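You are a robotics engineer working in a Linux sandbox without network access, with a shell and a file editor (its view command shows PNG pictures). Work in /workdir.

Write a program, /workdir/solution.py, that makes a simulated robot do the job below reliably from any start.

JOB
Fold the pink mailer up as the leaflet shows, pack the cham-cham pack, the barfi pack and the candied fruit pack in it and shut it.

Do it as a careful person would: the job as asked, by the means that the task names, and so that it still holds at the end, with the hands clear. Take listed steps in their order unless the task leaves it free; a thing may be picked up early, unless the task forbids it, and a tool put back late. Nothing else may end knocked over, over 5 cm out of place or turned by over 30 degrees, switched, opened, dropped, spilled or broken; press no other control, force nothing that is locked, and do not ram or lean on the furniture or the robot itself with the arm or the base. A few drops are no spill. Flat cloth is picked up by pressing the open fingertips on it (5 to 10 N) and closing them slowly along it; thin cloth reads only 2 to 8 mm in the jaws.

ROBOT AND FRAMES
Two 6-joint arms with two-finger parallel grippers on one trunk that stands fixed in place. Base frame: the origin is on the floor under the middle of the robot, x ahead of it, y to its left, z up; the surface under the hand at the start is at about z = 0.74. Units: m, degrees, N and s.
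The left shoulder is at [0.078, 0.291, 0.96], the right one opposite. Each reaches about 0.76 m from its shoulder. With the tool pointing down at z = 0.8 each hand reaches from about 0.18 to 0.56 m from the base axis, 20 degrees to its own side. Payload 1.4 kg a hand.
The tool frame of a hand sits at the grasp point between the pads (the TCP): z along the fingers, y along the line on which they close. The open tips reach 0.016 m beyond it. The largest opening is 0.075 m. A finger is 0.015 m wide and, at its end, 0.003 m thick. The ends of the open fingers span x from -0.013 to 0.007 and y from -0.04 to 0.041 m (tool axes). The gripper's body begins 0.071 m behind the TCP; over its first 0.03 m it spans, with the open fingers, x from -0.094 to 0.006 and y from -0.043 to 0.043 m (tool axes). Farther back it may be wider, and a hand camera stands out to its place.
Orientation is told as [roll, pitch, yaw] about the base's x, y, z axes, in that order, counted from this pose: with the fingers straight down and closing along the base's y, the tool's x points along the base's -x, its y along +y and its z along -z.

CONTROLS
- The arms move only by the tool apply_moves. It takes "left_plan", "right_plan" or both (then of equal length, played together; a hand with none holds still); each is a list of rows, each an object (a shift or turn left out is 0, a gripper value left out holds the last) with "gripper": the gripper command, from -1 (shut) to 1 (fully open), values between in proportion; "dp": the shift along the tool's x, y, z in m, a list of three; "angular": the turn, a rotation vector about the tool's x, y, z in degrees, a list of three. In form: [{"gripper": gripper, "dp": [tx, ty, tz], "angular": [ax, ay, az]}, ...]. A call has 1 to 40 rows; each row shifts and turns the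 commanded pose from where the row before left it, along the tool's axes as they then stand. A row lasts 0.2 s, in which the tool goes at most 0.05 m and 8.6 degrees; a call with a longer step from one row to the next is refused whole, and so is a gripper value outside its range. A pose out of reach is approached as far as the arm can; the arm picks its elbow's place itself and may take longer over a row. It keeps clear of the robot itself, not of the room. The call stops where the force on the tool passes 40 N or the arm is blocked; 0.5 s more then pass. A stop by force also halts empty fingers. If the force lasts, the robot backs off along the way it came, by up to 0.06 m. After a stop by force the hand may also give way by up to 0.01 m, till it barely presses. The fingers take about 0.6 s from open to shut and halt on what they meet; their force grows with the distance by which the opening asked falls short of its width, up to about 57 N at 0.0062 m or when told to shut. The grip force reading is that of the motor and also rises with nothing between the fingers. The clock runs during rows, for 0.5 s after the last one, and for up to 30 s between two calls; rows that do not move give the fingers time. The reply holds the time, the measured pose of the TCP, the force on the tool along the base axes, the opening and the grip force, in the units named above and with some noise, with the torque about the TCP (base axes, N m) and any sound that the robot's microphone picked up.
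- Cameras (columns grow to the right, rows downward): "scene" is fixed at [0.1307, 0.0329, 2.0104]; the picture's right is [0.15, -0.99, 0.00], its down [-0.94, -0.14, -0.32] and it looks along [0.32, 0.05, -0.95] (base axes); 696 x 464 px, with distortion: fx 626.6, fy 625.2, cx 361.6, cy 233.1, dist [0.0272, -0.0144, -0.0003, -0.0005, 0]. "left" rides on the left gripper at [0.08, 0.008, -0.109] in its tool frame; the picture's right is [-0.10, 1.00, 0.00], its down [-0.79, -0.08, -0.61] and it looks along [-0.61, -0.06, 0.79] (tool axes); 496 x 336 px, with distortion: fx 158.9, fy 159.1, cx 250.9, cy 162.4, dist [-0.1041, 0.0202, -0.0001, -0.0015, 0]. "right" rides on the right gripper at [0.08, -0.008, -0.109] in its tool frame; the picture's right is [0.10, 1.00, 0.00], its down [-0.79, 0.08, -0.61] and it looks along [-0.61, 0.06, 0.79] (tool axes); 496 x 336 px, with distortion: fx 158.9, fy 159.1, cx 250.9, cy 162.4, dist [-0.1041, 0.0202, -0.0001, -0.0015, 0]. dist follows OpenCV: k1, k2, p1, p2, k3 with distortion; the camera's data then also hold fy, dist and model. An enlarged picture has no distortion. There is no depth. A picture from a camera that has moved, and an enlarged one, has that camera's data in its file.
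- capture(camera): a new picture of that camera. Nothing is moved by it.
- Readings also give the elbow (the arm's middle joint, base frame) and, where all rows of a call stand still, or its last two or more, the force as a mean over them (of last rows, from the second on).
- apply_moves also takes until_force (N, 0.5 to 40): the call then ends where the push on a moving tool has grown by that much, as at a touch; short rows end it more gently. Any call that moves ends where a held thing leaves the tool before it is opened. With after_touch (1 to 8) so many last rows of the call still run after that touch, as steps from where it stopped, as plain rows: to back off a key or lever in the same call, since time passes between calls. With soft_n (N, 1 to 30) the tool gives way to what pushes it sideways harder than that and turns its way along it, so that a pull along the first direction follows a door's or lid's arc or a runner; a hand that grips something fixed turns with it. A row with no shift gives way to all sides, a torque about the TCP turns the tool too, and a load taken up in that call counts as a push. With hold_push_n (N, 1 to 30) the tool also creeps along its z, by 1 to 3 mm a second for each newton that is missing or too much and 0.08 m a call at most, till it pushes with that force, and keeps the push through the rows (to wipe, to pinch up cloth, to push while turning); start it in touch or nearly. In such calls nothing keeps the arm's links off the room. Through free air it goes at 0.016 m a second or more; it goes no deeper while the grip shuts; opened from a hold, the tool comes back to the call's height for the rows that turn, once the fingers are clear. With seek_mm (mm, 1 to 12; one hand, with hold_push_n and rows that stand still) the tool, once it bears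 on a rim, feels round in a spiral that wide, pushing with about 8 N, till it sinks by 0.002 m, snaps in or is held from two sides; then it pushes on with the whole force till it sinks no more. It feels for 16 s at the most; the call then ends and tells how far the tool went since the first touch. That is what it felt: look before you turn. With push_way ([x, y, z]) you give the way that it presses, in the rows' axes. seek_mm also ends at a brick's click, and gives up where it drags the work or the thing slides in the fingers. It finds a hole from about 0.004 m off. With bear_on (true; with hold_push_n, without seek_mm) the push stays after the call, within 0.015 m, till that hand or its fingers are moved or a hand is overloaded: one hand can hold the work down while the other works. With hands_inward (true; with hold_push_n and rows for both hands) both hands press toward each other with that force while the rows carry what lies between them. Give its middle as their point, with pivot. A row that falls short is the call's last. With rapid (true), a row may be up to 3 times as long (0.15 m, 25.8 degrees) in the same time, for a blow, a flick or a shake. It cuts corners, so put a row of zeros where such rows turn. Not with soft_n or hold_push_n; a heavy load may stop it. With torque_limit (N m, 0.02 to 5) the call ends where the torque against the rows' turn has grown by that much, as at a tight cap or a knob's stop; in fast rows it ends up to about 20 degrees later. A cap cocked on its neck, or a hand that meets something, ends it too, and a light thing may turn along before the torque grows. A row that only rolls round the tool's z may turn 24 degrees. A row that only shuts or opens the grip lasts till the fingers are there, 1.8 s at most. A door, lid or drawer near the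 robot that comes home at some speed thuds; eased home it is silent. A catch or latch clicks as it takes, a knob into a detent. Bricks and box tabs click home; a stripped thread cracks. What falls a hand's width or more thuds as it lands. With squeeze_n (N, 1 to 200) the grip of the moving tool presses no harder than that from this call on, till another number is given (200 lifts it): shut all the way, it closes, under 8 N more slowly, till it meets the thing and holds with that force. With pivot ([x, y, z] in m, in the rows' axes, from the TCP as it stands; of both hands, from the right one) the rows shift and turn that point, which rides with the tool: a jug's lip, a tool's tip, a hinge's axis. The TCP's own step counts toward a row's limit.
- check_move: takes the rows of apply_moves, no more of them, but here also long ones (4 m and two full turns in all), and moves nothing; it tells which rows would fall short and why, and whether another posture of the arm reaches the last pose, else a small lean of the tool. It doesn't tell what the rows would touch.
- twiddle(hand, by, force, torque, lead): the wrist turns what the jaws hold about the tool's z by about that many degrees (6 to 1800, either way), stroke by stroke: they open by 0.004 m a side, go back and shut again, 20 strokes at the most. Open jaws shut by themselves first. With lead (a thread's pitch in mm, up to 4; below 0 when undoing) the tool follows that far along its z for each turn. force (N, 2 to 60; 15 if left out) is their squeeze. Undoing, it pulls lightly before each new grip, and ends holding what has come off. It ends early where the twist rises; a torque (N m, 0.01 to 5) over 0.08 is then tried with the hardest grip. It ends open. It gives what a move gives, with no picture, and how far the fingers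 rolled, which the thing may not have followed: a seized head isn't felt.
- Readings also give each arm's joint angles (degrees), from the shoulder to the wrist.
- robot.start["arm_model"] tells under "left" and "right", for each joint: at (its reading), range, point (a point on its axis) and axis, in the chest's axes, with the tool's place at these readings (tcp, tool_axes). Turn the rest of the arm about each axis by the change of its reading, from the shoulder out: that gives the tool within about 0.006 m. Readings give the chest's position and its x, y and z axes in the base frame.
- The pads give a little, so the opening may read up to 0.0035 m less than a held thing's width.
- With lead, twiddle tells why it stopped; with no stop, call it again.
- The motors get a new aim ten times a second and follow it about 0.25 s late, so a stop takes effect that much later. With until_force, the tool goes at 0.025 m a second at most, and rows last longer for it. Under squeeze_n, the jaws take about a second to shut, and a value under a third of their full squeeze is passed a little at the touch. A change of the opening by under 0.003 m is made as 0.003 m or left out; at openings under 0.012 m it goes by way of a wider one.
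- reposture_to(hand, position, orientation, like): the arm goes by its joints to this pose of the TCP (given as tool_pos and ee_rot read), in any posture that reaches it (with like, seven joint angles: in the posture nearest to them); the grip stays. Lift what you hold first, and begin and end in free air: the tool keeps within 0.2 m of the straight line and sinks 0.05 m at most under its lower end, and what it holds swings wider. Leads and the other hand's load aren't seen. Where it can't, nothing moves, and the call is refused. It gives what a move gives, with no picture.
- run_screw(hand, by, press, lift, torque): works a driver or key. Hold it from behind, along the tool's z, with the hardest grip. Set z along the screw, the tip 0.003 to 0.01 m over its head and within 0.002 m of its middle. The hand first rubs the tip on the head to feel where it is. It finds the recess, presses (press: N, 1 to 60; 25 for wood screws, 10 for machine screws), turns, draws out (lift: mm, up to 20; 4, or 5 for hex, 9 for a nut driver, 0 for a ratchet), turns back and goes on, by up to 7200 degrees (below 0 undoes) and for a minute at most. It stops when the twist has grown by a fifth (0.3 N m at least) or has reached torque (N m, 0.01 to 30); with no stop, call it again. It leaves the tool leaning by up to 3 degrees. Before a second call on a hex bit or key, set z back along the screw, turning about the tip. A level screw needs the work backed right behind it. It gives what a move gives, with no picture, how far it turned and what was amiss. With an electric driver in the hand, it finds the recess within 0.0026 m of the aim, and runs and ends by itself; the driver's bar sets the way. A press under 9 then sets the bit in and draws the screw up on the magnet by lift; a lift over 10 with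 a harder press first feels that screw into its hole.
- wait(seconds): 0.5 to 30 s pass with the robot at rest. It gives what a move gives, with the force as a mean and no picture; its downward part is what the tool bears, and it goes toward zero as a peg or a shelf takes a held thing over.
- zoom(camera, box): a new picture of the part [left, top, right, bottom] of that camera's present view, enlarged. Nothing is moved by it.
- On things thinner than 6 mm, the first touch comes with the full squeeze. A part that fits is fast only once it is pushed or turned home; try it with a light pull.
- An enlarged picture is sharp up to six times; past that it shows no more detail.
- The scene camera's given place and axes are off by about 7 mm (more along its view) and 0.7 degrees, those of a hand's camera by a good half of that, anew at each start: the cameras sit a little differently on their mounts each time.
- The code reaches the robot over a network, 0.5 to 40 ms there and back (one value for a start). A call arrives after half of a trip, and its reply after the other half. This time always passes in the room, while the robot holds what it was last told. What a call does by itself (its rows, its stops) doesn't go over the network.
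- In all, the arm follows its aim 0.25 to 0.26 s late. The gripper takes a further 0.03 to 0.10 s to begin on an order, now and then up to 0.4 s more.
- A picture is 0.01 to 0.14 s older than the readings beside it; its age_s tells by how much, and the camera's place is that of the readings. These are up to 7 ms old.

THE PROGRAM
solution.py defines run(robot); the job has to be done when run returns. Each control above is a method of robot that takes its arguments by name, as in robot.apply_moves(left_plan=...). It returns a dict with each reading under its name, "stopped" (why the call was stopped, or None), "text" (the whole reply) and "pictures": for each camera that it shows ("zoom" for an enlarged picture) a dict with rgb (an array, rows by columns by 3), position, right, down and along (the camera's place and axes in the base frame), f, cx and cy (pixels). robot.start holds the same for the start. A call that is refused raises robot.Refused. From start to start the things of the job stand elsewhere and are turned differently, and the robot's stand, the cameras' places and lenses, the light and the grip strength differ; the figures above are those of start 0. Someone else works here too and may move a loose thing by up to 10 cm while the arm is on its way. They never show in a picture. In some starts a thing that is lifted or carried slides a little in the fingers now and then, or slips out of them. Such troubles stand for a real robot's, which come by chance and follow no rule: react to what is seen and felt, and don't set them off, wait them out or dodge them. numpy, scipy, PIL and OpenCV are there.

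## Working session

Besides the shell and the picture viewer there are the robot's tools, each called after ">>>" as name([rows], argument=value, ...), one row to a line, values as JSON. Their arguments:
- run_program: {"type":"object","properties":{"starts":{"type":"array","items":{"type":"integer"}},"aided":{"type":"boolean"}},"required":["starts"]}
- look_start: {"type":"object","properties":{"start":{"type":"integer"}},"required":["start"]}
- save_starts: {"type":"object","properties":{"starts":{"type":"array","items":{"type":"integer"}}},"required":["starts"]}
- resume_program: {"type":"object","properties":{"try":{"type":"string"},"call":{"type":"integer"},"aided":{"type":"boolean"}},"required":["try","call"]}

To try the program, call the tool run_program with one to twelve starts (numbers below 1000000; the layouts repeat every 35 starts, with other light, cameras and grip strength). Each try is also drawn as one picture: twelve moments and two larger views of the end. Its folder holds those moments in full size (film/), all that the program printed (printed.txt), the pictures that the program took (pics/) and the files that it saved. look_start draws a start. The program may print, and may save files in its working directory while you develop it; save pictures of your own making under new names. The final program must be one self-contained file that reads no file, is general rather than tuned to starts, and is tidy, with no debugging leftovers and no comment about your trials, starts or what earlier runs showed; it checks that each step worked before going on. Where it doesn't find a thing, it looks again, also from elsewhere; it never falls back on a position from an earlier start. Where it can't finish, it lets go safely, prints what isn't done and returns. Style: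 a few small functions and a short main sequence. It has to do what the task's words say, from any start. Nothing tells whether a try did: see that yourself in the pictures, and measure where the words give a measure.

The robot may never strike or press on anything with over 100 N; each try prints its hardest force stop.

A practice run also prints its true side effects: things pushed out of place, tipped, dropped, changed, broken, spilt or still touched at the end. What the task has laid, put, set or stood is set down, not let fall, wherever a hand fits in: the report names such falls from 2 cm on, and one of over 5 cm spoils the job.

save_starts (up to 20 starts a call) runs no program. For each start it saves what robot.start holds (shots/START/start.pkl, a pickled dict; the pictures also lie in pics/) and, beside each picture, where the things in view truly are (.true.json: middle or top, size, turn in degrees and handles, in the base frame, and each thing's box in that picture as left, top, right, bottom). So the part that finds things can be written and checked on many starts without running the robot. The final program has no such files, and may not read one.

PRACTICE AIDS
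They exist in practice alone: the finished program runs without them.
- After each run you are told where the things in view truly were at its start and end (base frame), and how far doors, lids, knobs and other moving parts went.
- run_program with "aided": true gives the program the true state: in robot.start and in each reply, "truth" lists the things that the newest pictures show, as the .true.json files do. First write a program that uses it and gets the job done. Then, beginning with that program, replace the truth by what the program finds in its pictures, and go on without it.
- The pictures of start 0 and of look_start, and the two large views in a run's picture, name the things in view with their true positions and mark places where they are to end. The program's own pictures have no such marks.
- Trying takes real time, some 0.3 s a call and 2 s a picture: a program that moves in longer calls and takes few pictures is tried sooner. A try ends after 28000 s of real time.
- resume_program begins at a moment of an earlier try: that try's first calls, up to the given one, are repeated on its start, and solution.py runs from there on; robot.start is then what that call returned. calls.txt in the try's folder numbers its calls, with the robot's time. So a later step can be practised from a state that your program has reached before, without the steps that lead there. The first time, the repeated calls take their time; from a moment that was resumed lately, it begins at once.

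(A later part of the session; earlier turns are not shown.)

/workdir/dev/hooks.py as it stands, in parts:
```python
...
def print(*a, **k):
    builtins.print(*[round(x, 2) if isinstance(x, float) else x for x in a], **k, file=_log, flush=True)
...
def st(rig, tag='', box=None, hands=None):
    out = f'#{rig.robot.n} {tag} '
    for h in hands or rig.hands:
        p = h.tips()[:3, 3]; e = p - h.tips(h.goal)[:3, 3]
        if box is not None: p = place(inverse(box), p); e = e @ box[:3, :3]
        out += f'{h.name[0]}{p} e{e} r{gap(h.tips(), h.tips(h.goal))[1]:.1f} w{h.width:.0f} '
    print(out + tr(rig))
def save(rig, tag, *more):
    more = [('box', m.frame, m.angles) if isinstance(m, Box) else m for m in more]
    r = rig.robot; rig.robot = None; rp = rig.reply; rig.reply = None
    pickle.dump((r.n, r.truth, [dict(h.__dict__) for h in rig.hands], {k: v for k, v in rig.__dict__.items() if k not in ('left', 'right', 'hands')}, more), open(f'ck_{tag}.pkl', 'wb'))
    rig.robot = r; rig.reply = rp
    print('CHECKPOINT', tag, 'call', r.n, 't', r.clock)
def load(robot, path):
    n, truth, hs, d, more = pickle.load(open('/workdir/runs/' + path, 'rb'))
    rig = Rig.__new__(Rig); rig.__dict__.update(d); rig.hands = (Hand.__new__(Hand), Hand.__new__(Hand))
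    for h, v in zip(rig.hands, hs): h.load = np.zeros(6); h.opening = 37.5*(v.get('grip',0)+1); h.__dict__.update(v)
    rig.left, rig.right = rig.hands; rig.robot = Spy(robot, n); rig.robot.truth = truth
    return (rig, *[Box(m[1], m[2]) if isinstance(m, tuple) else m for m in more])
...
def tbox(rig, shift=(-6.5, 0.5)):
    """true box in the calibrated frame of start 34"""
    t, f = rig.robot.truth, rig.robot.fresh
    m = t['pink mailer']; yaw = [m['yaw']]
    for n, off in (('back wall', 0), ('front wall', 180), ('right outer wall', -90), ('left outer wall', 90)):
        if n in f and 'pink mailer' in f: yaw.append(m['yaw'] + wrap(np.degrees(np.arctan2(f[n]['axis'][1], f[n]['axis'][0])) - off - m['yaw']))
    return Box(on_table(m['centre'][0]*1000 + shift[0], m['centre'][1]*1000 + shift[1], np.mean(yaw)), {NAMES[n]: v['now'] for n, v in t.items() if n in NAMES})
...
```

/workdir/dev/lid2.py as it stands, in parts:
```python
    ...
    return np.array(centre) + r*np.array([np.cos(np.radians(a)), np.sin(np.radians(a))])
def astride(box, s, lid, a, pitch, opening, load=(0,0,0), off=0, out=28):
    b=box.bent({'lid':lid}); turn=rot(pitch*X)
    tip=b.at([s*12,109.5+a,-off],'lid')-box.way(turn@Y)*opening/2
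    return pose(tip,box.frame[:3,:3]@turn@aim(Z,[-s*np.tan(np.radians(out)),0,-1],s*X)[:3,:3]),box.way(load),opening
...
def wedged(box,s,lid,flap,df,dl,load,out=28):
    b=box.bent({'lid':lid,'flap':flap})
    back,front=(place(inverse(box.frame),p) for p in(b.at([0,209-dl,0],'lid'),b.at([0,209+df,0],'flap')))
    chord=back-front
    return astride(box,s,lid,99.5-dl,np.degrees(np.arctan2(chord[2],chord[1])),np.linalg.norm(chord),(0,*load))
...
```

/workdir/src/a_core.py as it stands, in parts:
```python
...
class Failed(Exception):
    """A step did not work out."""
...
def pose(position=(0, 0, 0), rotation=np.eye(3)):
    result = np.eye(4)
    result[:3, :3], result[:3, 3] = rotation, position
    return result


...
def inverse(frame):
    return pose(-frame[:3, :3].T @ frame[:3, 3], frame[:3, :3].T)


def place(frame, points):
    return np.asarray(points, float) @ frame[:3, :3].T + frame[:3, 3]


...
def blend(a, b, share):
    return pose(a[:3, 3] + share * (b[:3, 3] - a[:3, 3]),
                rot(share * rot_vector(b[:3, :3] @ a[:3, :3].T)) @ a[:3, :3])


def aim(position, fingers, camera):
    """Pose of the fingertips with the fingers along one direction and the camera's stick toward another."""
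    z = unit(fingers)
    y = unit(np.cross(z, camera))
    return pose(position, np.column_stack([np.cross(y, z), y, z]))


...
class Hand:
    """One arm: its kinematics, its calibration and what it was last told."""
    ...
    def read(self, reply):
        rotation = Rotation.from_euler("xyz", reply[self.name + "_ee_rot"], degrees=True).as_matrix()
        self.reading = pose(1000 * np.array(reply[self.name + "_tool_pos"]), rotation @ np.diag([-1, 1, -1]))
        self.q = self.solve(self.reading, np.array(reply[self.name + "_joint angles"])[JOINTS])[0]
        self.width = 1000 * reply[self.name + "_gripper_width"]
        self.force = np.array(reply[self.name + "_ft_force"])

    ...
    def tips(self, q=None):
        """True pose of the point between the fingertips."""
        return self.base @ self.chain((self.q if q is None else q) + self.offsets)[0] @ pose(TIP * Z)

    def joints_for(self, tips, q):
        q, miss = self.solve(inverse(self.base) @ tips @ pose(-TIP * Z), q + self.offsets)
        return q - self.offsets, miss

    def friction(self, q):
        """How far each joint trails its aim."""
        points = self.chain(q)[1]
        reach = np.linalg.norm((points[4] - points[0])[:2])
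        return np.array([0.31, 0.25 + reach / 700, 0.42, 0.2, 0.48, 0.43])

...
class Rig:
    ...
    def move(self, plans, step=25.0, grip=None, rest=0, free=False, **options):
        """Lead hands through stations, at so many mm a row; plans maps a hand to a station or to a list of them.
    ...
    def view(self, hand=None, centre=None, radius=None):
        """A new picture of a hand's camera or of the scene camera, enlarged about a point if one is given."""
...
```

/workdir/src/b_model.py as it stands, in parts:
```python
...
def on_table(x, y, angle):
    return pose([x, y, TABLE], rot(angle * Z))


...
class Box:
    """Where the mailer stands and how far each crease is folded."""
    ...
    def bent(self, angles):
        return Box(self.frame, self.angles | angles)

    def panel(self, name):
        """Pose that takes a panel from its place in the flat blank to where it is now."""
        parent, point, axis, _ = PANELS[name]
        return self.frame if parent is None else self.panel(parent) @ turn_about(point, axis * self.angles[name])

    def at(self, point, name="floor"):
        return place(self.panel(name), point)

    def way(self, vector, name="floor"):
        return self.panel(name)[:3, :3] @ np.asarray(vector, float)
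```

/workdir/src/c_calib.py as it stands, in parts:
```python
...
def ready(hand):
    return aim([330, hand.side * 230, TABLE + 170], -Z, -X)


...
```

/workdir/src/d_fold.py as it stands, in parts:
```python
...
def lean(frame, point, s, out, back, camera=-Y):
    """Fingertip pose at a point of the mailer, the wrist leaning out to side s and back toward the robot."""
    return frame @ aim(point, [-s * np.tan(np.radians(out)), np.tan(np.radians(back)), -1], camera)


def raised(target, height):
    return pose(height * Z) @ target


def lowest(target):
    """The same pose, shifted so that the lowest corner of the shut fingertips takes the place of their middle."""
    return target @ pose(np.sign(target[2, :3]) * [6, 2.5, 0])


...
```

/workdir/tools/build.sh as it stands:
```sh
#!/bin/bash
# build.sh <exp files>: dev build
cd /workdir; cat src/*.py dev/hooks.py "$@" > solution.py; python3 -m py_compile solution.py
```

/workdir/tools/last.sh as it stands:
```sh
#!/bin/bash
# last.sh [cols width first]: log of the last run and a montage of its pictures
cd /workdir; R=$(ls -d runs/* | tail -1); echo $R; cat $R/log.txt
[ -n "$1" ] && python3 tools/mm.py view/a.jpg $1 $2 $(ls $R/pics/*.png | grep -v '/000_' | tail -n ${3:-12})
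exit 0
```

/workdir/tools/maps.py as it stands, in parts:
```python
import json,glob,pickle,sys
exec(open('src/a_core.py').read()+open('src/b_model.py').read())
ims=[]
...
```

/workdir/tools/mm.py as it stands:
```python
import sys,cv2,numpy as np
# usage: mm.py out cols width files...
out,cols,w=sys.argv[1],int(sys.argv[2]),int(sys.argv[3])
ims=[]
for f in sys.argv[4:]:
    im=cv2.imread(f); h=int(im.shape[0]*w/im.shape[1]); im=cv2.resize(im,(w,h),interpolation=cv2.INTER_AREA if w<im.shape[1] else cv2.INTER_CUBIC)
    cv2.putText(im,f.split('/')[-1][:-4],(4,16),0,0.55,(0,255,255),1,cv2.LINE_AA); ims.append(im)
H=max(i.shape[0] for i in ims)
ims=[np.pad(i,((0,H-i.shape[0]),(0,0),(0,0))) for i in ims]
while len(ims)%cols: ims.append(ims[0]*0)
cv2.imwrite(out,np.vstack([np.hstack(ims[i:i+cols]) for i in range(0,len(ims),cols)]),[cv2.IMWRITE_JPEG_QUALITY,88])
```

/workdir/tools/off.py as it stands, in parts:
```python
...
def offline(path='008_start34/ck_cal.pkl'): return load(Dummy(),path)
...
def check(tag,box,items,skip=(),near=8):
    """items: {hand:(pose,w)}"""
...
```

```bash
cd /workdir
cat > /tmp/o3.py <<'E'
exec(open('/workdir/tools/off.py').read())
rig,=offline('051_start34/ck_wings.pkl'); L,R=rig.hands; b0=tbox(rig); print(R.range)
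def fg(box,s,lid,flap,lam,cam): 
    return box.bent({'lid':lid,'flap':flap}).panel('flap')@aim([s*52,236,1.5],[-s*np.sin(np.radians(lam)),-np.cos(np.radians(lam)),0],cam)
for cam,cn in((-Y,'camdown'),(Y,'camup')):
 for lam in(55,70,80,90):
  for x0,y0,yaw in((435,0,-90),(480,0,-90),(435,50,-90),(435,0,-110),(435,0,-70),(480,50,-105)):
    b=Box(on_table(x0,y0,yaw),b0.angles); out=''; q=np.array([20,40,80,30,40,-59 if cn=='camdown' else 100.])
    for a in range(0,181,20):
        T=fg(b,1,0,a,lam,cam); q2,m=R.joints_for(T,q)
        for seed in([20,40,100,-30,30,-100],[20,40,100,-30,30,0],[20,40,100,-30,30,100]):
            if m>1: q2,m=R.joints_for(T,np.array(seed,float))
        if m<1: q=q2
        out+=f' {a}:'+(f'{q[3]:.0f},{q[4]:.0f},{q[5]:.0f}' if m<1 else '-')
    print(cn,lam,x0,y0,yaw,out)
E
python3 /tmp/o3.py
```

```text
[[-148.  173.]
 [ -88.  118.]
 [   2.  175.]
 [ -88.   88.]
 [   2.  178.]
 [-118.  118.]]
camdown 55 435 0 -90  0:45,38,-66 20:15,45,-68 40:-15,51,-72 60:-48,57,-79 80:-84,61,-88 100:- 120:- 140:- 160:- 180:-
camdown 55 480 0 -90  0:55,38,-68 20:21,43,-70 40:-11,49,-74 60:-43,54,-80 80:-77,58,-88 100:- 120:- 140:- 160:- 180:-
camdown 55 435 50 -90  0:39,41,-58 20:10,49,-61 40:-18,57,-67 60:-48,65,-76 80:-80,69,-87 100:- 120:- 140:- 160:- 180:-
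camdown 55 435 0 -110  0:14,50,-39 20:-5,63,-46 40:-27,76,-55 60:-54,88,-68 80:-88,95,-84 100:- 120:- 140:- 160:- 180:-
camdown 55 435 0 -70  0:- 20:51,34,-98 40:13,34,-97 60:-26,33,-96 80:-70,32,-94 100:- 120:- 140:- 160:- 180:-
camdown 55 480 50 -105  0:23,49,-41 20:1,61,-48 40:-22,73,-57 60:-48,83,-70 80:-77,88,-85 100:- 120:- 140:- 160:- 180:-
camdown 70 435 0 -90  0:25,24,-60 20:-1,28,-64 40:-28,32,-70 60:-55,36,-78 80:-83,38,-88 100:- 120:- 140:- 160:- 180:-
camdown 70 480 0 -90  0:35,23,-63 20:6,27,-66 40:-22,31,-72 60:-49,34,-79 80:-76,36,-88 100:- 120:- 140:- 160:- 180:-
camdown 70 435 50 -90  0:13,27,-48 20:-9,33,-55 40:-32,39,-64 60:-57,43,-75 80:-81,46,-87 100:- 120:- 140:- 160:- 180:-
camdown 70 435 0 -110  0:-16,39,-30 20:-30,49,-41 40:-47,58,-54 60:-69,65,-69 80:- 100:- 120:- 140:- 160:- 180:-
camdown 70 435 0 -70  0:- 20:65,19,-112 40:30,17,-112 60:-11,14,-108 80:-59,13,-99 100:- 120:- 140:- 160:- 180:-
camdown 70 480 50 -105  0:-8,38,-30 20:-23,47,-42 40:-41,55,-55 60:-61,62,-70 80:-81,66,-85 100:- 120:- 140:- 160:- 180:-
camdown 80 435 0 -90  0:-1,15,-46 20:-20,18,-54 40:-41,21,-64 60:-62,23,-75 80:-83,24,-87 100:- 120:- 140:- 160:- 180:-
camdown 80 480 0 -90  0:9,14,-49 20:-12,17,-57 40:-34,19,-66 60:-55,21,-76 80:-75,22,-87 100:- 120:- 140:- 160:- 180:-
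camdown 80 435 50 -90  0:-16,20,-32 20:-30,24,-45 40:-47,27,-58 60:-64,30,-72 80:-81,32,-85 100:- 120:- 140:- 160:- 180:-
camdown 80 435 0 -110  0:-43,34,-18 20:-51,40,-34 40:-64,46,-51 60:-80,51,-67 80:- 100:- 120:- 140:- 160:- 180:-
camdown 80 435 0 -70  0:- 20:- 40:- 60:- 80:- 100:- 120:- 140:- 160:- 180:-
camdown 80 480 50 -105  0:-34,33,-18 20:-43,39,-35 40:-55,44,-51 60:-69,48,-67 80:-83,51,-84 100:- 120:- 140:- 160:- 180:-
camdown 90 435 0 -90  0:-64,10,-1 20:-69,10,-21 40:-74,11,-41 60:-80,11,-62 80:-86,11,-82 100:- 120:- 140:- 160:- 180:-
camdown 90 480 0 -90  0:-57,9,-1 20:-62,9,-21 40:-67,10,-41 60:-73,10,-61 80:-78,10,-81 100:-82,10,-101 120:-83,10,-121 140:- 160:- 180:-
camdown 90 435 50 -90  0:-62,16,-2 20:-66,17,-22 40:-72,18,-42 60:-77,18,-62 80:-83,19,-82 100:-87,19,-102 120:- 140:- 160:- 180:-
camdown 90 435 0 -110  0:-75,31,-2 20:-79,33,-22 40:-84,35,-42 60:- 80:- 100:- 120:- 140:- 160:- 180:-
camdown 90 435 0 -70  0:- 20:- 40:- 60:- 80:- 100:- 120:- 140:- 160:- 180:-
camdown 90 480 50 -105  0:-64,31,-2 20:-68,33,-22 40:-73,34,-42 60:-79,36,-62 80:-84,36,-82 100:-88,36,-102 120:- 140:- 160:- 180:-
camup 55 435 0 -90  0:39,36,104 20:10,40,103 40:-18,44,100 60:-48,47,96 80:-77,48,90 100:- 120:- 140:- 160:- 180:-
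camup 55 480 0 -90  0:49,36,102 20:18,40,101 40:-12,43,99 60:-41,45,95 80:-69,47,90 100:- 120:- 140:- 160:- 180:-
camup 55 435 50 -90  0:31,38,114 20:4,44,111 40:-22,49,106 60:-49,54,99 80:-76,56,91 100:- 120:- 140:- 160:- 180:-
camup 55 435 0 -110  0:- 20:- 40:- 60:-64,73,107 80:- 100:- 120:- 140:- 160:- 180:-
camup 55 435 0 -70  0:- 20:55,33,72 40:20,30,73 60:-17,28,77 80:-57,26,83 100:- 120:- 140:- 160:- 180:-
camup 55 480 50 -105  0:- 20:- 40:- 60:-54,70,106 80:-77,74,94 100:- 120:- 140:- 160:- 180:-
camup 70 435 0 -90  0:20,22,111 20:-5,25,108 40:-28,27,103 60:-51,29,97 80:-72,30,91 100:- 120:- 140:- 160:- 180:-
camup 70 480 0 -90  0:30,22,109 20:4,24,106 40:-20,26,102 60:-43,28,96 80:-65,29,90 100:-84,29,84 120:- 140:- 160:- 180:-
camup 70 435 50 -90  0:- 20:- 40:-35,33,110 60:-54,36,102 80:-72,37,92 100:-88,37,82 120:- 140:- 160:- 180:-
camup 70 435 0 -110  0:- 20:- 40:- 60:-74,52,108 80:- 100:- 120:- 140:- 160:- 180:-
camup 70 435 0 -70  0:- 20:72,19,58 40:40,16,58 60:4,13,63 80:-43,11,77 100:- 120:- 140:- 160:- 180:-
camup 70 480 50 -105  0:- 20:- 40:- 60:-62,52,108 80:-76,54,94 100:- 120:- 140:- 160:- 180:-
camup 80 435 0 -90  0:- 20:- 40:-41,17,111 60:-56,19,102 80:-70,19,92 100:-84,19,83 120:- 140:- 160:- 180:-
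camup 80 480 0 -90  0:- 20:- 40:-31,17,110 60:-47,18,101 80:-62,18,92 100:-76,18,83 120:-88,18,74 140:- 160:- 180:-
camup 80 435 50 -90  0:- 20:- 40:- 60:-59,25,106 80:-70,26,94 100:-80,26,81 120:- 140:- 160:- 180:-
camup 80 435 0 -110  0:- 20:- 40:- 60:-80,40,111 80:-88,42,95 100:- 120:- 140:- 160:- 180:-
camup 80 435 0 -70  0:- 20:- 40:88,8,27 60:71,5,17 80:- 100:- 120:- 140:- 160:- 180:-
camup 80 480 50 -105  0:- 20:- 40:- 60:-67,40,111 80:-75,41,95 100:-82,41,80 120:-88,40,64 140:- 160:- 180:-
camup 90 435 0 -90  0:- 20:- 40:- 60:- 80:-73,9,99 100:-72,9,79 120:-72,9,59 140:-72,9,39 160:-72,10,19 180:-73,10,-1
camup 90 480 0 -90  0:- 20:- 40:- 60:- 80:-64,9,99 100:-64,9,79 120:-63,9,59 140:-64,9,39 160:-64,9,19 180:-65,9,-1
camup 90 435 50 -90  0:- 20:- 40:- 60:- 80:-70,15,98 100:-70,15,78 120:-69,16,58 140:-69,16,38 160:-70,16,18 180:-71,16,-2
camup 90 435 0 -110  0:- 20:- 40:- 60:- 80:-87,30,98 100:-86,30,78 120:-86,30,58 140:-85,30,38 160:-86,31,18 180:-86,31,-2
camup 90 435 0 -70  0:- 20:- 40:- 60:- 80:- 100:- 120:- 140:- 160:- 180:-
camup 90 480 50 -105  0:- 20:- 40:- 60:- 80:-73,30,98 100:-73,30,78 120:-72,30,58 140:-72,30,38 160:-73,30,18 180:-73,31,-2
```

```bash
cd /workdir; cat >> dev/lid2.py <<'E'
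def flap_grip(box, s, lid, flap, up=0):
    return box.bent({'lid':lid,'flap':flap}).panel('flap')@aim([s*51,240,1.5],[-s*np.tan(np.radians(70)),-1,0],Y)@pose(-up*Z)
def crease_flap(rig,s,G):
    h=rig.right if s>0 else rig.left
    b=tbox(rig); F=G; g=Box(G,b.angles)
    rig.move({h:[raised(pose(b.way([s*60,-40,0]))@flap_grip(b,s,0,0,60),0),flap_grip(b,s,0,0,50)]},grip={h:40},rest=1,free=True)
    rig.move({h:flap_grip(b,s,0,0)},step=12); rig.move({h:flap_grip(b,s,0,0)},grip={h:0},rest=3); st(rig,'flap gripped',F,[h])
    rig.move({h:flap_grip(g,s,0,0)},step=10); st(rig,'carried',F,[h])
    rig.move({h:[(flap_grip(g,s,0,a),-5*Z) for a in(0,20,40,60,80,98)]},step=8,rest=2); st(rig,'98',F,[h])
    rig.robot.wait(seconds=7)
    rig.move({h:[flap_grip(g,s,0,a) for a in(80,60)]},step=12); rig.move({h:flap_grip(g,s,0,60)},grip={h:24},rest=2)
    rig.move({h:[flap_grip(g,s,0,60,50),raised(flap_grip(g,s,0,30,50),40),astride(g,s,0,150,0,46,off=3)]},rest=1,free=True); st(rig,'over',F,[h])
def close2(rig,s):
    h=rig.right if s>0 else rig.left
    b=tbox(rig); F=b.frame
    def on(l,f,n,w=48,r=41):
        tip=place(inverse(F),b.bent({'lid':l,'flap':f}).at([0,209+r,0],'flap'))
        return astride(b,s,0,tip[2]+3-59.5,0,w,(0,0,-n),off=tip[1]+w-53)
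    rig.move({h:[raised(on(0,55,0)[0],12)]},grip={h:48},step=12)
    for part in ([(0,58,0),(4,75,1.8),(6,90,3.5)],[(4,105,4),(2,118,4,42,44)]):
        rig.move({h:[on(*p) for p in part]},step=6,rest=1); st(rig,f'{part[-1]}',F,[h])
    for part in ([(10,118,38,20,(-0.7,-4.5)),(18,118,36,25,(-1,-5)),(27,117,35,28,(0,-4.5))],[(40,117,34,30,(1,-4)),(54,117,34,31,(1,-3.5))],[(62,117,34,33,(1,-3.5)),(70,115,30,38,(1,-3.5))]):
        rig.move({h:[wedged(b,s,*p) for p in part]},step=6,rest=1); st(rig,f'{part[-1]}',F,[h])
    for part in ([(74,60,12,50,4),(77,58,5,75,4)],[(83,58,5,75,5),(90,58,5,75,7)],[(90,58,5,75,14)]):
        if tbox(rig).angles['lid']<55: break
        rig.move({h:[astride(b,s,l,a,p,w,-n*Z) for l,a,p,w,n in part]},step=5,rest=1); st(rig,f'{part[-1]}',F,[h])
    save(rig,'pressed'); rig.robot.wait(seconds=8)
    rig.move({h:[astride(b,s,90,58,5,75),astride(b,s,90,58,5,75,off=60)]},step=10); st(rig,'off',F,[h])
    rig.move({k:ready(k) for k in rig.hands},free=True); rig.view(rig.left); rig.view(rig.right); st(rig,'end',F)
E
cat > dev/e36.py <<'E'
def exp(robot):
    rig,=load(robot,'051_start34/ck_wings.pkl'); L,R=rig.hands
    rig.move({L:ready(L)},free=True)
    crease_flap(rig,1,on_table(480,0,-90)); save(rig,'flap98')
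    close2(rig,1)
E
cat > /tmp/o2.py <<'E'
exec(open('/workdir/tools/off.py').read()); exec(open('/workdir/dev/lid.py').read()); exec(open('/workdir/dev/lid2.py').read())
rig,=offline('051_start34/ck_wings.pkl'); L,R=rig.hands; b=tbox(rig); g=Box(on_table(480,0,-90),b.angles); print(R.goal)
check('appr',b,{R:(pose(b.way([60,-40,0]))@flap_grip(b,1,0,0,60),40)})
check('appr',b,{R:(flap_grip(b,1,0,0,50),40)})
check('grip',b,{R:(flap_grip(b,1,0,0),40)})
for a in(0,40,80,98): check(a,g.bent({'flap':a}),{R:(flap_grip(g,1,0,a),3)},skip=('flap',))
check('open',g.bent({'flap':60}),{R:(flap_grip(g,1,0,60),24)},skip=('flap',))
check('over',g.bent({'flap':60}),{R:(astride(g,1,0,150,0,46,off=3)[0],46)})
check('over',g.bent({'flap':118}),{R:(astride(g,1,0,75,0,42,off=3)[0],42)})
E
python3 /tmp/o2.py; tools/build.sh dev/lid.py dev/lid2.py dev/e36.py
```

```text
[  9.7  36.1  90.2  41.3  39.8 -78.6]
appr: r[-7, 40, 92, 66, 21, 67]
appr: r[3, 41, 90, 39, 20, 96]
grip: r[9, 41, 97, 17, 22, 113]
0: r[8, 51, 77, 30, 22, 109]
40: r[9, 44, 102, -20, 27, 102]
80: r[9, 50, 111, -65, 29, 90]
98: r[9, 56, 110, -83, 29, 85] (wing, 1):finger3
open: r[9, 45, 109, -44, 28, 97] (wing, 1):finger7
over: r[29, 62, 17, 84, 66, -61] MISS15
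over: r[28, 61, 33, 70, 66, -62] lid:finger1 flap:finger2
```

```bash
cd /workdir; python3 - <<'E'
s=open('src/a_core.py').read()
s=s.replace('''    def friction(self, q):''','''    def posture_for(self, tips):
        """Joint angles for a fingertip pose with the elbow up and the wrist the usual way round, or None."""
        for roll in (0, -85, 85):
            q, miss = self.joints_for(tips, np.array([-20 * self.side, 35, 90, 20, 90, roll], float))
            if miss < 1:
                return q

    def route(self, *targets):
        """Fingertip poses along straight lines, turned on the way as the wrist's joints allow."""
        path, q = [], self.goal
        for target in targets:
            end = self.posture_for(target)
            if end is None:
                raise Failed(f"the {self.name} hand cannot reach {target[:3, 3].round()}")
            for share in (0.25, 0.5, 0.75, 1):
                path.append(pose(blend(self.tips(q), target, share)[:3, 3], self.tips(q + share * (end - q))[:3, :3]))
            q = end
        return path

    def friction(self, q):''')
open('src/a_core.py','w').write(s)
s=open('dev/lid2.py').read()
s=s.replace("off=0, out=28):","off=0, out=42):").replace("(0,20,40,60,80,98)","(0,20,40,60,80,96)")
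s=s.replace("[raised(pose(b.way([s*60,-40,0]))@flap_grip(b,s,0,0,60),0),flap_grip(b,s,0,0,50)]","h.route(pose(b.way([s*60,-40,0]))@flap_grip(b,s,0,0,60),flap_grip(b,s,0,0,50))")
s=s.replace("[flap_grip(g,s,0,60,50),raised(flap_grip(g,s,0,30,50),40),astride(g,s,0,150,0,46,off=3)]","h.route(flap_grip(g,s,0,60,50),raised(flap_grip(g,s,0,30,50),40),astride(g,s,0,150,0,46,off=3)[0])")
open('dev/lid2.py','w').write(s)
E
sed -i 's/on_table(480/on_table(470/' dev/e36.py /tmp/o2.py; sed -i 's/80,98/80,96/' /tmp/o2.py;  python3 /tmp/o2.py; tools/build.sh dev/lid.py dev/lid2.py dev/e36.py
```

```text
[  9.7  36.1  90.2  41.3  39.8 -78.6]
appr: r[-7, 40, 92, 66, 21, 67]
appr: r[3, 41, 90, 39, 20, 96]
grip: r[9, 41, 97, 17, 22, 113]
0: r[8, 49, 81, 28, 22, 109]
40: r[9, 42, 105, -22, 27, 102]
80: r[10, 49, 114, -67, 29, 90]
96: r[10, 55, 113, -83, 30, 85] (wing, 1):finger4
open: r[9, 44, 112, -45, 28, 97] (wing, 1):finger7
over: r[25, 48, 45, 66, 53, -62]
over: r[25, 48, 62, 48, 53, -62] lid:finger1 flap:finger1
```

>>> resume_program(try="051_start34", call=247, aided=true)

```text
start 34: the program ran to its end; ended at 577 s after 21 calls; force stops 0; side effects: none; picture: runs/058_start34/film.png
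truly, at the start (base frame, m): pink mailer middle [0.412, -0.018, 0.741], turned -97.0 degrees; cham-cham pack middle [0.368, -0.308, 0.752], turned -166.0 degrees; pink mailer inside top [0.416, -0.018, 0.743], turned -97.0 degrees; barfi pack middle [0.47, 0.261, 0.75], turned 16.0 degrees; candied fruit pack middle [0.538, -0.327, 0.75], turned 36.0 degrees; pink mailer left front ear middle [0.347, 0.099, 0.741], turned to -0.0 degrees (shut 90.0, open 0.0); pink mailer front wall middle [0.333, -0.007, 0.741], turned to 0.0 degrees (shut 90.0, open 0.0); pink mailer left outer wall middle [0.427, 0.099, 0.741], turned to -0.0 degrees (shut 90.0, open 0.0); pink mailer left wall top middle [0.431, 0.131, 0.741], turned to -0.0 degrees (shut 90.0, open 0.0); pink mailer left inner wall middle [0.435, 0.162, 0.741], turned to -0.0 degrees (shut 90.0, open 0.0); pink mailer right front ear middle [0.321, -0.114, 0.741], turned to -0.0 degrees (shut 90.0, open 0.0); pink mailer left back ear middle [0.504, 0.079, 0.741], turned to 0.0 degrees (shut 90.0, open 0.0); pink mailer right inner wall middle [0.39, -0.197, 0.741], turned to -0.0 degrees (shut 90.0, open 0.0); pink mailer right wall top middle [0.394, -0.166, 0.741], turned to -0.0 degrees (shut 90.0, open 0.0); pink mailer right outer wall middle [0.398, -0.134, 0.741], turned to -0.0 degrees (shut 90.0, open 0.0); pink mailer back wall middle [0.492, -0.028, 0.741], turned to -0.0 degrees (shut 90.0, open 0.0)
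truly, at the end (base frame, m): pink mailer middle [0.442, -0.008, 0.741], turned -93.0 degrees; cham-cham pack middle [0.452, -0.015, 0.755], turned -92.0 degrees; pink mailer inside top [0.446, -0.008, 0.743], turned -93.0 degrees; barfi pack middle [0.448, 0.014, 0.777], turned -94.0 degrees; candied fruit pack middle [0.444, -0.045, 0.777], turned 180.0 degrees; pink mailer right lid wing middle [0.444, -0.084, 0.831], turned to 94.2 degrees (shut 90.0, open 0.0); pink mailer right wall top middle [0.438, -0.093, 0.8], turned to 90.2 degrees (shut 90.0, open 0.0); pink mailer left lid wing middle [0.451, 0.068, 0.831], turned to 91.8 degrees (shut 90.0, open 0.0); pink mailer left wall top middle [0.446, 0.077, 0.799], turned to 92.8 degrees (shut 90.0, open 0.0); pink mailer right outer wall middle [0.438, -0.096, 0.771], turned to 89.5 degrees (shut 90.0, open 0.0); pink mailer right inner wall middle [0.438, -0.089, 0.771], turned to 89.1 degrees (shut 90.0, open 0.0); pink mailer tuck flap middle [0.415, -0.007, 0.875], turned to 78.6 degrees (shut 90.0, open 0.0); pink mailer left outer wall middle [0.446, 0.081, 0.771], turned to 89.5 degrees (shut 90.0, open 0.0); pink mailer left inner wall middle [0.446, 0.073, 0.771], turned to 86.4 degrees (shut 90.0, open 0.0); steel leg sleeve middle [0.372, -0.427, 0.773], turned -90.0 degrees; brass pillar sleeve middle [0.424, -0.427, 0.789], turned -90.0 degrees
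truly, parts that move: pink mailer left front ear turns from 90 (shut) to 0 (open) degrees: -0 at the start, -0 to -0 on the way, -0 at the end; pink mailer front wall turns from 90 (shut) to 0 (open) degrees: 0 at the start, 0 to 89.5 on the way, 89.5 at the end; pink mailer left outer wall turns from 90 (shut) to 0 (open) degrees: -0 at the start, -0 to 89.5 on the way, 89.5 at the end; pink mailer left wall top turns from 90 (shut) to 0 (open) degrees: -0 at the start, -0 to 92.9 on the way, 92.8 at the end; pink mailer left inner wall turns from 90 (shut) to 0 (open) degrees: -0 at the start, -0 to 86.4 on the way, 86.4 at the end; pink mailer right front ear turns from 90 (shut) to 0 (open) degrees: -0 at the start, -0 to -0 on the way, -0 at the end; pink mailer left back ear turns from 90 (shut) to 0 (open) degrees: 0 at the start, 0 to 0 on the way, 0 at the end; pink mailer right inner wall turns from 90 (shut) to 0 (open) degrees: -0 at the start, -0 to 89.1 on the way, 89.1 at the end
```

```bash
cd /workdir; tools/last.sh 3 600 3 2>&1 | head -40
```

```text
runs/058_start34
#251 flap gripped r[ 52.3  15.5 186.9] e[-0.8 -1.2 -3.1] r0.5 w2 [441 -2 741 y-91 t0] B90 F90 li86 lw92 lo90 lt93 ri89 rw94 ro90 rt90 T-1
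#252 carried r[ 50.8  50.2 187.2] e[-0.2 -2.7 -2.8] r0.6 w2 [467 1 741 y-90 t0] B90 F90 li86 lw92 lo90 lt93 L-3 ri89 rw94 ro90 rt90 T2
#253 98 r[ 48.8  16.2 158.5] e[-2.2 -5.6  2.6] r2.1 w2 [465 0 742 y-88 t0] B89 F90 li86 lw92 lo90 lt93 L1 ri89 rw94 ro90 rt90 T96
#257 over r[ 11.9  33.1 206.9] e[-0.1 -1.4 -2.6] r0.4 w24 [467 1 741 y-89 t0] B89 F90 li86 lw92 lo90 lt93 L-1 ri89 rw94 ro90 rt90 T56
CHECKPOINT flap98 call 257 t 550.3
#259 (6, 90, 3.5) r[ 12.3  26.  159.8] e[ 0.3 -1.9  0.5] r0.8 w48 [467 1 741 y-89 t0] B91 F90 li86 lw92 lo90 lt93 L12 ri89 rw94 ro90 rt90 T86
#260 (2, 118, 4, 42, 44) r[ 15.8  24.1 133.2] e[ 3.8 -9.5 -8.5] r2.9 w42 [467 1 741 y-89 t0] B91 F90 li86 lw92 lo90 lt93 L7 ri89 rw94 ro90 rt90 T122
#261 (27, 117, 35, 28, (0, -4.5)) r[ 13.4  12.8 124.7] e[1.4 8.9 1.8] r2.0 w34 [465 1 741 y-89 t0] B91 F90 li86 lw92 lo90 lt93 L16 ri89 rw94 ro90 rt90 T135
#262 (54, 117, 34, 31, (1, -3.5)) r[ 13.5  -7.6 103.2] e[ 1.5 10.7  9.6] r2.4 w35 [465 1 741 y-89 t0] B91 F90 li86 lw92 lo90 lt93 L39 ri89 rw94 ro90 rt90 T136
#263 (70, 115, 30, 38, (1, -3.5)) r[ 13.8 -10.   83.9] e[ 1.8 12.5 10.3] r3.0 w40 [465 1 741 y-89 t0] B91 F90 li86 lw92 lo90 lt93 L54 ri89 rw94 ro90 rt90 T136
CHECKPOINT pressed call 263 t 562.2
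#265 off r[ 16.2 -38.3 118.5] e[4.2 4.1 0.1] r0.7 w75 [444 -4 741 y-91 t0] B91 F90 li86 lw92 lo90 lt93 L31 ri89 rw94 ro90 rt90 T79
#268 end l[-234.5 -120.3  170.2] e[-3.5  5.8  0.2] r0.7 w38 r[ 228.3 -133.9  170.9] e[-0.6  1.1  0.9] r0.2 w75 [442 -8 741 y-93 t0] li86 lw92 lo90 lt93 ri89 rw94 ro90 rt90 T79
real 88.46 cpu 1.03
```

```bash
cd /workdir
python3 - <<'E'
s=open('dev/lid2.py').read()
a=s.rindex("    for part in ([(0,58,0)"); b=s.rindex("    save(rig,'pressed')")
s=s[:a]+'''    for part in ([(0,58,0),(6,75,1.8),(10,90,3.5)],[(11,102,3.5),(12,112,3,48,42)]):
        rig.move({h:[on(*p) for p in part]},step=6,rest=1); st(rig,f'{part[-1]}',F,[h])
    for part in ([(16,112,42,22,(-1.2,-3.5)),(22,112,42,24,(-2,-4)),(30,112,41,26,(-1.8,-4))],[(42,112,40,28,(-1.2,-4.2)),(54,112,40,28,(-1,-4.2))],[(62,112,38,30,(-1,-4.2)),(70,110,33,36,(-1,-4.2))]):
        rig.move({h:[wedged(b,s,*p) for p in part]},step=6,rest=1); st(rig,f'{part[-1]}',F,[h])
    for part in ([(74,62,12,50,5),(77,62,5,75,5.5)],[(83,62,5,75,6),(90,62,5,75,8)],[(90,62,5,75,14)]):
        rig.move({h:[astride(b,s,l,a,p,w,(0,-1,-n)) for l,a,p,w,n in part]},step=5,rest=1); st(rig,f'{part[-1]}',F,[h])
'''+s[b:]
open('dev/lid2.py','w').write(s)
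E
cat > dev/e36.py <<'E'
def exp(robot):
    rig,=load(robot,'058_start34/ck_flap98.pkl'); L,R=rig.hands
    close2(rig,1)
E
tools/build.sh dev/lid.py dev/lid2.py dev/e36.py
```

```text
(no output)
```

>>> resume_program(try="058_start34", call=257, aided=true)

```text
start 34: the program ran to its end; ended at 582 s after 14 calls; force stops 0; side effects: none; picture: runs/059_start34/film.png
truly, at the start (base frame, m): pink mailer middle [0.412, -0.018, 0.741], turned -97.0 degrees; cham-cham pack middle [0.368, -0.308, 0.752], turned -166.0 degrees; pink mailer inside top [0.416, -0.018, 0.743], turned -97.0 degrees; barfi pack middle [0.47, 0.261, 0.75], turned 16.0 degrees; candied fruit pack middle [0.538, -0.327, 0.75], turned 36.0 degrees; pink mailer left front ear middle [0.347, 0.099, 0.741], turned to -0.0 degrees (shut 90.0, open 0.0); pink mailer front wall middle [0.333, -0.007, 0.741], turned to 0.0 degrees (shut 90.0, open 0.0); pink mailer left outer wall middle [0.427, 0.099, 0.741], turned to -0.0 degrees (shut 90.0, open 0.0); pink mailer left wall top middle [0.431, 0.131, 0.741], turned to -0.0 degrees (shut 90.0, open 0.0); pink mailer left inner wall middle [0.435, 0.162, 0.741], turned to -0.0 degrees (shut 90.0, open 0.0); pink mailer right front ear middle [0.321, -0.114, 0.741], turned to -0.0 degrees (shut 90.0, open 0.0); pink mailer left back ear middle [0.504, 0.079, 0.741], turned to 0.0 degrees (shut 90.0, open 0.0); pink mailer right inner wall middle [0.39, -0.197, 0.741], turned to -0.0 degrees (shut 90.0, open 0.0); pink mailer right wall top middle [0.394, -0.166, 0.741], turned to -0.0 degrees (shut 90.0, open 0.0); pink mailer right outer wall middle [0.398, -0.134, 0.741], turned to -0.0 degrees (shut 90.0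, open 0.0); pink mailer back wall middle [0.492, -0.028, 0.741], turned to -0.0 degrees (shut 90.0, open 0.0)
truly, at the end (base frame, m): pink mailer middle [0.442, 0.0, 0.741], turned -93.0 degrees; pink mailer right wall top middle [0.438, -0.085, 0.8], turned to 90.2 degrees (shut 90.0, open 0.0); pink mailer left wall top middle [0.446, 0.085, 0.799], turned to 92.8 degrees (shut 90.0, open 0.0); pink mailer right lid wing middle [0.437, -0.075, 0.787], turned to 94.2 degrees (shut 90.0, open 0.0); pink mailer right outer wall middle [0.438, -0.088, 0.771], turned to 89.5 degrees (shut 90.0, open 0.0); pink mailer left lid wing middle [0.445, 0.076, 0.787], turned to 91.8 degrees (shut 90.0, open 0.0); pink mailer left outer wall middle [0.446, 0.089, 0.771], turned to 89.5 degrees (shut 90.0, open 0.0); steel leg sleeve middle [0.372, -0.427, 0.773], turned -90.0 degrees; brass pillar sleeve middle [0.424, -0.427, 0.789], turned -90.0 degrees; pink mailer tuck flap middle [0.394, 0.002, 0.791], turned to 96.4 degrees (shut 90.0, open 0.0); pink mailer lid middle [0.445, 0.0, 0.808], turned to 80.9 degrees (shut 90.0, open 0.0); pink mailer front wall middle [0.39, 0.003, 0.77], turned to 88.6 degrees (shut 90.0, open 0.0); steel leg sleeve middle [0.372, -0.482, 0.773], turned -90.0 degrees; brass pillar sleeve middle [0.424, -0.482, 0.789], turned -90.0 degrees; peg board middle [0.398, -0.507, 0.754], turned -90.0 degrees; steel leg sleeve middle [0.372, -0.537, 0.773], turned -90.0 degrees
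truly, parts that move: pink mailer left front ear turns from 90 (shut) to 0 (open) degrees: -0 at the start, -0 to -0 on the way, -0 at the end; pink mailer front wall turns from 90 (shut) to 0 (open) degrees: 0 at the start, 0 to 89.5 on the way, 88.6 at the end; pink mailer left outer wall turns from 90 (shut) to 0 (open) degrees: -0 at the start, -0 to 89.5 on the way, 89.5 at the end; pink mailer left wall top turns from 90 (shut) to 0 (open) degrees: -0 at the start, -0 to 92.9 on the way, 92.8 at the end; pink mailer left inner wall turns from 90 (shut) to 0 (open) degrees: -0 at the start, -0 to 86.4 on the way, 86.4 at the end; pink mailer right front ear turns from 90 (shut) to 0 (open) degrees: -0 at the start, -0 to -0 on the way, -0 at the end; pink mailer left back ear turns from 90 (shut) to 0 (open) degrees: 0 at the start, 0 to 0 on the way, 0 at the end; pink mailer right inner wall turns from 90 (shut) to 0 (open) degrees: -0 at the start, -0 to 89.1 on the way, 89.1 at the end
```

```bash
cd /workdir; tools/last.sh 3 600 3 2>&1 | head -40
```

```text
runs/059_start34
#259 (10, 90, 3.5) r[ 12.7  19.6 155.4] e[ 0.7 -1.7 -0.3] r0.9 w48 [467 1 741 y-89 t0] B91 F90 li86 lw92 lo90 lt93 L16 ri89 rw94 ro90 rt90 T88
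#260 (12, 112, 3, 48, 42) r[ 13.8  15.  131.8] e[ 1.8 -7.5 -6.5] r2.4 w48 [467 1 741 y-89 t0] B91 F90 li86 lw92 lo90 lt93 L12 ri89 rw94 ro90 rt90 T116
#261 (30, 112, 41, 26, (-1.8, -4)) r[ 14.3  -7.7 118.5] e[ 2.3 -4.8 -1.3] r1.5 w41 [460 0 741 y-90 t0] B91 F90 li86 lw92 lo90 lt93 L26 ri89 rw94 ro90 rt90 T123
#262 (54, 112, 40, 28, (-1, -4.2)) r[ 14.1 -29.5  86.9] e[ 2.1 -7.8 -5.2] r2.4 w42 [460 0 741 y-90 t0] B91 F90 li86 lw92 lo90 lt93 L58 ri89 rw94 ro90 rt90 T121
#263 (70, 110, 33, 36, (-1, -4.2)) r[ 12.  -30.9  70.6] e[-0.  -6.2 -1.9] r1.6 w41 [464 2 741 y-90 t0] B91 F90 li86 lw92 lo90 lt93 L76 ri89 rw94 ro90 rt90 T112
#264 (77, 62, 5, 75, 5.5) r[ 14.3 -37.7  69.5] e[ 2.3  7.4 -2.8] r2.3 w75 [444 0 741 y-92 t0] B91 F88 li86 lw92 lo90 lt93 L73 ri89 rw94 ro90 rt90 T101
#265 (90, 62, 5, 75, 8) r[ 12.7 -40.2  66.1] e[0.7 6.9 7.6] r1.8 w75 [443 0 741 y-92 t0] B90 F87 li86 lw92 lo90 lt93 L78 ri89 rw94 ro90 rt90 T98
#266 (90, 62, 5, 75, 14) r[ 14.  -42.   63.8] e[2.  5.1 5.3] r1.5 w75 [443 0 741 y-92 t0] B90 F87 li86 lw92 lo90 lt93 L79 ri89 rw94 ro90 rt90 T97
CHECKPOINT pressed call 266 t 566.2
#268 off r[ 13.5 -41.  117.7] e[ 1.5  1.3 -0.7] r0.6 w75 [442 0 741 y-93 t0] B90 F89 li86 lw92 lo90 lt93 L81 ri89 rw94 ro90 rt90 T96
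#271 end l[-234.6 -120.6  170.1] e[-3.6  5.5  0.1] r0.7 w38 r[ 229.1 -135.   169.5] e[ 0.2 -0.1 -0.5] r0.2 w75 [442 0 741 y-93 t0] F89 li86 lw92 lo90 lt93 L81 rw94 ro90 rt90 T96
real 45.27 cpu 0.72
```

```bash
cd /workdir; cat > dev/e37.py <<'E'
def exp(robot):
    rig,=load(robot,'059_start34/ck_pressed.pkl'); L,R=rig.hands; h=R; s=1
    b=Box(on_table(460.5,1.5,-89)); F=b.frame
    rig.move({h:[astride(b,s,90,62,5,75),astride(b,s,90,62,5,75,off=60)]},step=10); st(rig,'off',F,[h])
    F=tbox(rig).frame
    P=lowest(lean(F,[8,-28,61],s,22,0,s*X))
    rig.move({h:raised(P,35)},grip={h:0},rest=2,free=True)
    for n in(2,5,12):
        rig.move({h:(P,-n*Z)},step=6,rest=2); st(rig,f'{n}',F,[h])
    rig.move({h:[P,raised(P,30)]},step=10); st(rig,'quick off',F,[h])
    rig.robot.wait(seconds=5); st(rig,'5s',F,[h])
    rig.move({h:[P,(P,-10*Z)]},step=6,rest=2); rig.robot.wait(seconds=10); st(rig,'held',F,[h])
    rig.move({h:[P,raised(P,30)]},step=10); st(rig,'off',F,[h])
    rig.robot.wait(seconds=15); st(rig,'15s',F,[h])
    rig.move({k:ready(k) for k in rig.hands},free=True); rig.view(rig.left); rig.view(rig.right); rig.view(None,place(F,[0,0,40]),130); st(rig,'end',F)
E
tools/build.sh dev/lid.py dev/lid2.py dev/e37.py
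```

```text
(no output)
```

>>> resume_program(try="059_start34", call=266, aided=true)

```text
start 34: the program ran to its end; ended at 571 s after 1 calls; force stops 0; side effects: sweet box lid is still touched; sweet box flap is still touched; sweet box front is still touched; picture: runs/060_start34/film.png
truly, at the start (base frame, m): pink mailer middle [0.412, -0.018, 0.741], turned -97.0 degrees; cham-cham pack middle [0.368, -0.308, 0.752], turned -166.0 degrees; pink mailer inside top [0.416, -0.018, 0.743], turned -97.0 degrees; barfi pack middle [0.47, 0.261, 0.75], turned 16.0 degrees; candied fruit pack middle [0.538, -0.327, 0.75], turned 36.0 degrees; pink mailer left front ear middle [0.347, 0.099, 0.741], turned to -0.0 degrees (shut 90.0, open 0.0); pink mailer front wall middle [0.333, -0.007, 0.741], turned to 0.0 degrees (shut 90.0, open 0.0); pink mailer left outer wall middle [0.427, 0.099, 0.741], turned to -0.0 degrees (shut 90.0, open 0.0); pink mailer left wall top middle [0.431, 0.131, 0.741], turned to -0.0 degrees (shut 90.0, open 0.0); pink mailer left inner wall middle [0.435, 0.162, 0.741], turned to -0.0 degrees (shut 90.0, open 0.0); pink mailer right front ear middle [0.321, -0.114, 0.741], turned to -0.0 degrees (shut 90.0, open 0.0); pink mailer left back ear middle [0.504, 0.079, 0.741], turned to 0.0 degrees (shut 90.0, open 0.0); pink mailer right inner wall middle [0.39, -0.197, 0.741], turned to -0.0 degrees (shut 90.0, open 0.0); pink mailer right wall top middle [0.394, -0.166, 0.741], turned to -0.0 degrees (shut 90.0, open 0.0); pink mailer right outer wall middle [0.398, -0.134, 0.741], turned to -0.0 degrees (shut 90.0, open 0.0); pink mailer back wall middle [0.492, -0.028, 0.741], turned to -0.0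 degrees (shut 90.0, open 0.0)
truly, at the end (base frame, m): pink mailer middle [0.598, 0.015, 0.741], turned -91.0 degrees; cham-cham pack middle [0.611, 0.008, 0.755], turned -89.0 degrees; barfi pack middle [0.606, 0.037, 0.777], turned -91.0 degrees; candied fruit pack middle [0.604, -0.021, 0.777], turned -179.0 degrees; pink mailer lid middle [0.602, 0.014, 0.802], turned to 88.8 degrees (shut 90.0, open 0.0); pink mailer tuck flap middle [0.551, 0.015, 0.779], turned to 90.1 degrees (shut 90.0, open 0.0); pink mailer right lid wing middle [0.6, -0.061, 0.781], turned to 94.2 degrees (shut 90.0, open 0.0); pink mailer right wall top middle [0.597, -0.071, 0.8], turned to 90.1 degrees (shut 90.0, open 0.0); pink mailer front wall middle [0.546, 0.015, 0.77], turned to 88.6 degrees (shut 90.0, open 0.0); pink mailer right inner wall middle [0.597, -0.067, 0.771], turned to 89.2 degrees (shut 90.0, open 0.0); pink mailer right outer wall middle [0.597, -0.074, 0.771], turned to 89.5 degrees (shut 90.0, open 0.0); pink mailer back wall middle [0.651, 0.014, 0.771], turned to 88.2 degrees (shut 90.0, open 0.0); pink mailer left lid wing middle [0.601, 0.091, 0.781], turned to 91.8 degrees (shut 90.0, open 0.0); pink mailer left wall top middle [0.599, 0.1, 0.799], turned to 92.7 degrees (shut 90.0, open 0.0); pink mailer left outer wall middle [0.599, 0.103, 0.771], turned to 89.5 degrees (shut 90.0, open 0.0); mailer leaflet middle [0.849, -0.076, 0.877], turned -86.0 degrees
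truly, parts that move: pink mailer left front ear turns from 90 (shut) to 0 (open) degrees: -0 at the start, -0 to -0 on the way, -0 at the end; pink mailer front wall turns from 90 (shut) to 0 (open) degrees: 0 at the start, 0 to 89.5 on the way, 88.6 at the end; pink mailer left outer wall turns from 90 (shut) to 0 (open) degrees: -0 at the start, -0 to 89.5 on the way, 89.5 at the end; pink mailer left wall top turns from 90 (shut) to 0 (open) degrees: -0 at the start, -0 to 92.9 on the way, 92.7 at the end; pink mailer left inner wall turns from 90 (shut) to 0 (open) degrees: -0 at the start, -0 to 86.5 on the way, 86.5 at the end; pink mailer right front ear turns from 90 (shut) to 0 (open) degrees: -0 at the start, -0 to 89.4 on the way, 89.4 at the end; pink mailer left back ear turns from 90 (shut) to 0 (open) degrees: 0 at the start, 0 to 0 on the way, 0 at the end; pink mailer right inner wall turns from 90 (shut) to 0 (open) degrees: -0 at the start, -0 to 89.2 on the way, 89.2 at the end
```

```bash
cd /workdir; tools/last.sh 3 600 3 2>&1 | head -40
```

```text
runs/060_start34
#267 off r[  3.4 129.3  71.5] e[-8.6 -4.2 11.3] r2.5 w75 [598 15 741 y-91 t0] B88 F89 li86 lw92 lt93 L89 rfe89 ri89 rw94 ro90 rt90 T90
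Traceback (most recent call last):
  File "solution.py", line 703, in run
    try: exp(robot)
         ~~~^^^^^^^
  File "solution.py", line 892, in exp
    rig.move({h:raised(P,35)},grip={h:0},rest=2,free=True)
    ~~~~~~~~^^^^^^^^^^^^^^^^^^^^^^^^^^^^^^^^^^^^^^^^^^^^^^
  File "solution.py", line 242, in move
    done = self.play(self.in_short_rows({h: h.commands(p + p[-1:] * rest) for h, p in paths.items()}), **options)
                                            ~~~~~~~~~~^^^^^^^^^^^^^^^^^^^
  File "solution.py", line 181, in commands
    raise Failed(f"the {self.name} hand cannot reach {target[:3, 3].round()}")
<run_path>.Failed: the right hand cannot reach [574.   6. 826.]

real 7.94 cpu 0.55
ls: cannot access 'runs/060_start34/pics/*.png': No such file or directory
Traceback (most recent call last):
  File "/workdir/tools/mm.py", line 8, in <module>
    H=max(i.shape[0] for i in ims)
ValueError: max() iterable argument is empty
```

View /workdir/view/a.jpg

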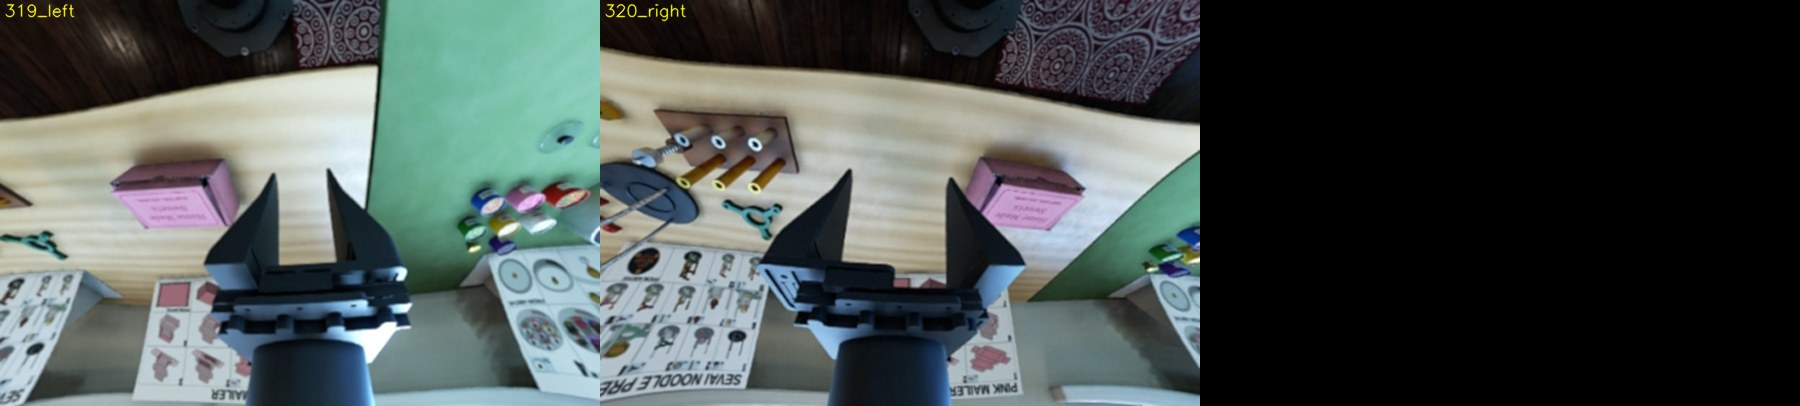

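```bash
cd /workdir; sed -i "s/b=Box(on_table(460.5,1.5,-89))/b=Box(on_table(460.5,1.5,-89),{'back':90})/" dev/e37.py; tools/build.sh dev/lid.py dev/lid2.py dev/e37.py
```

```text
(no output)
```

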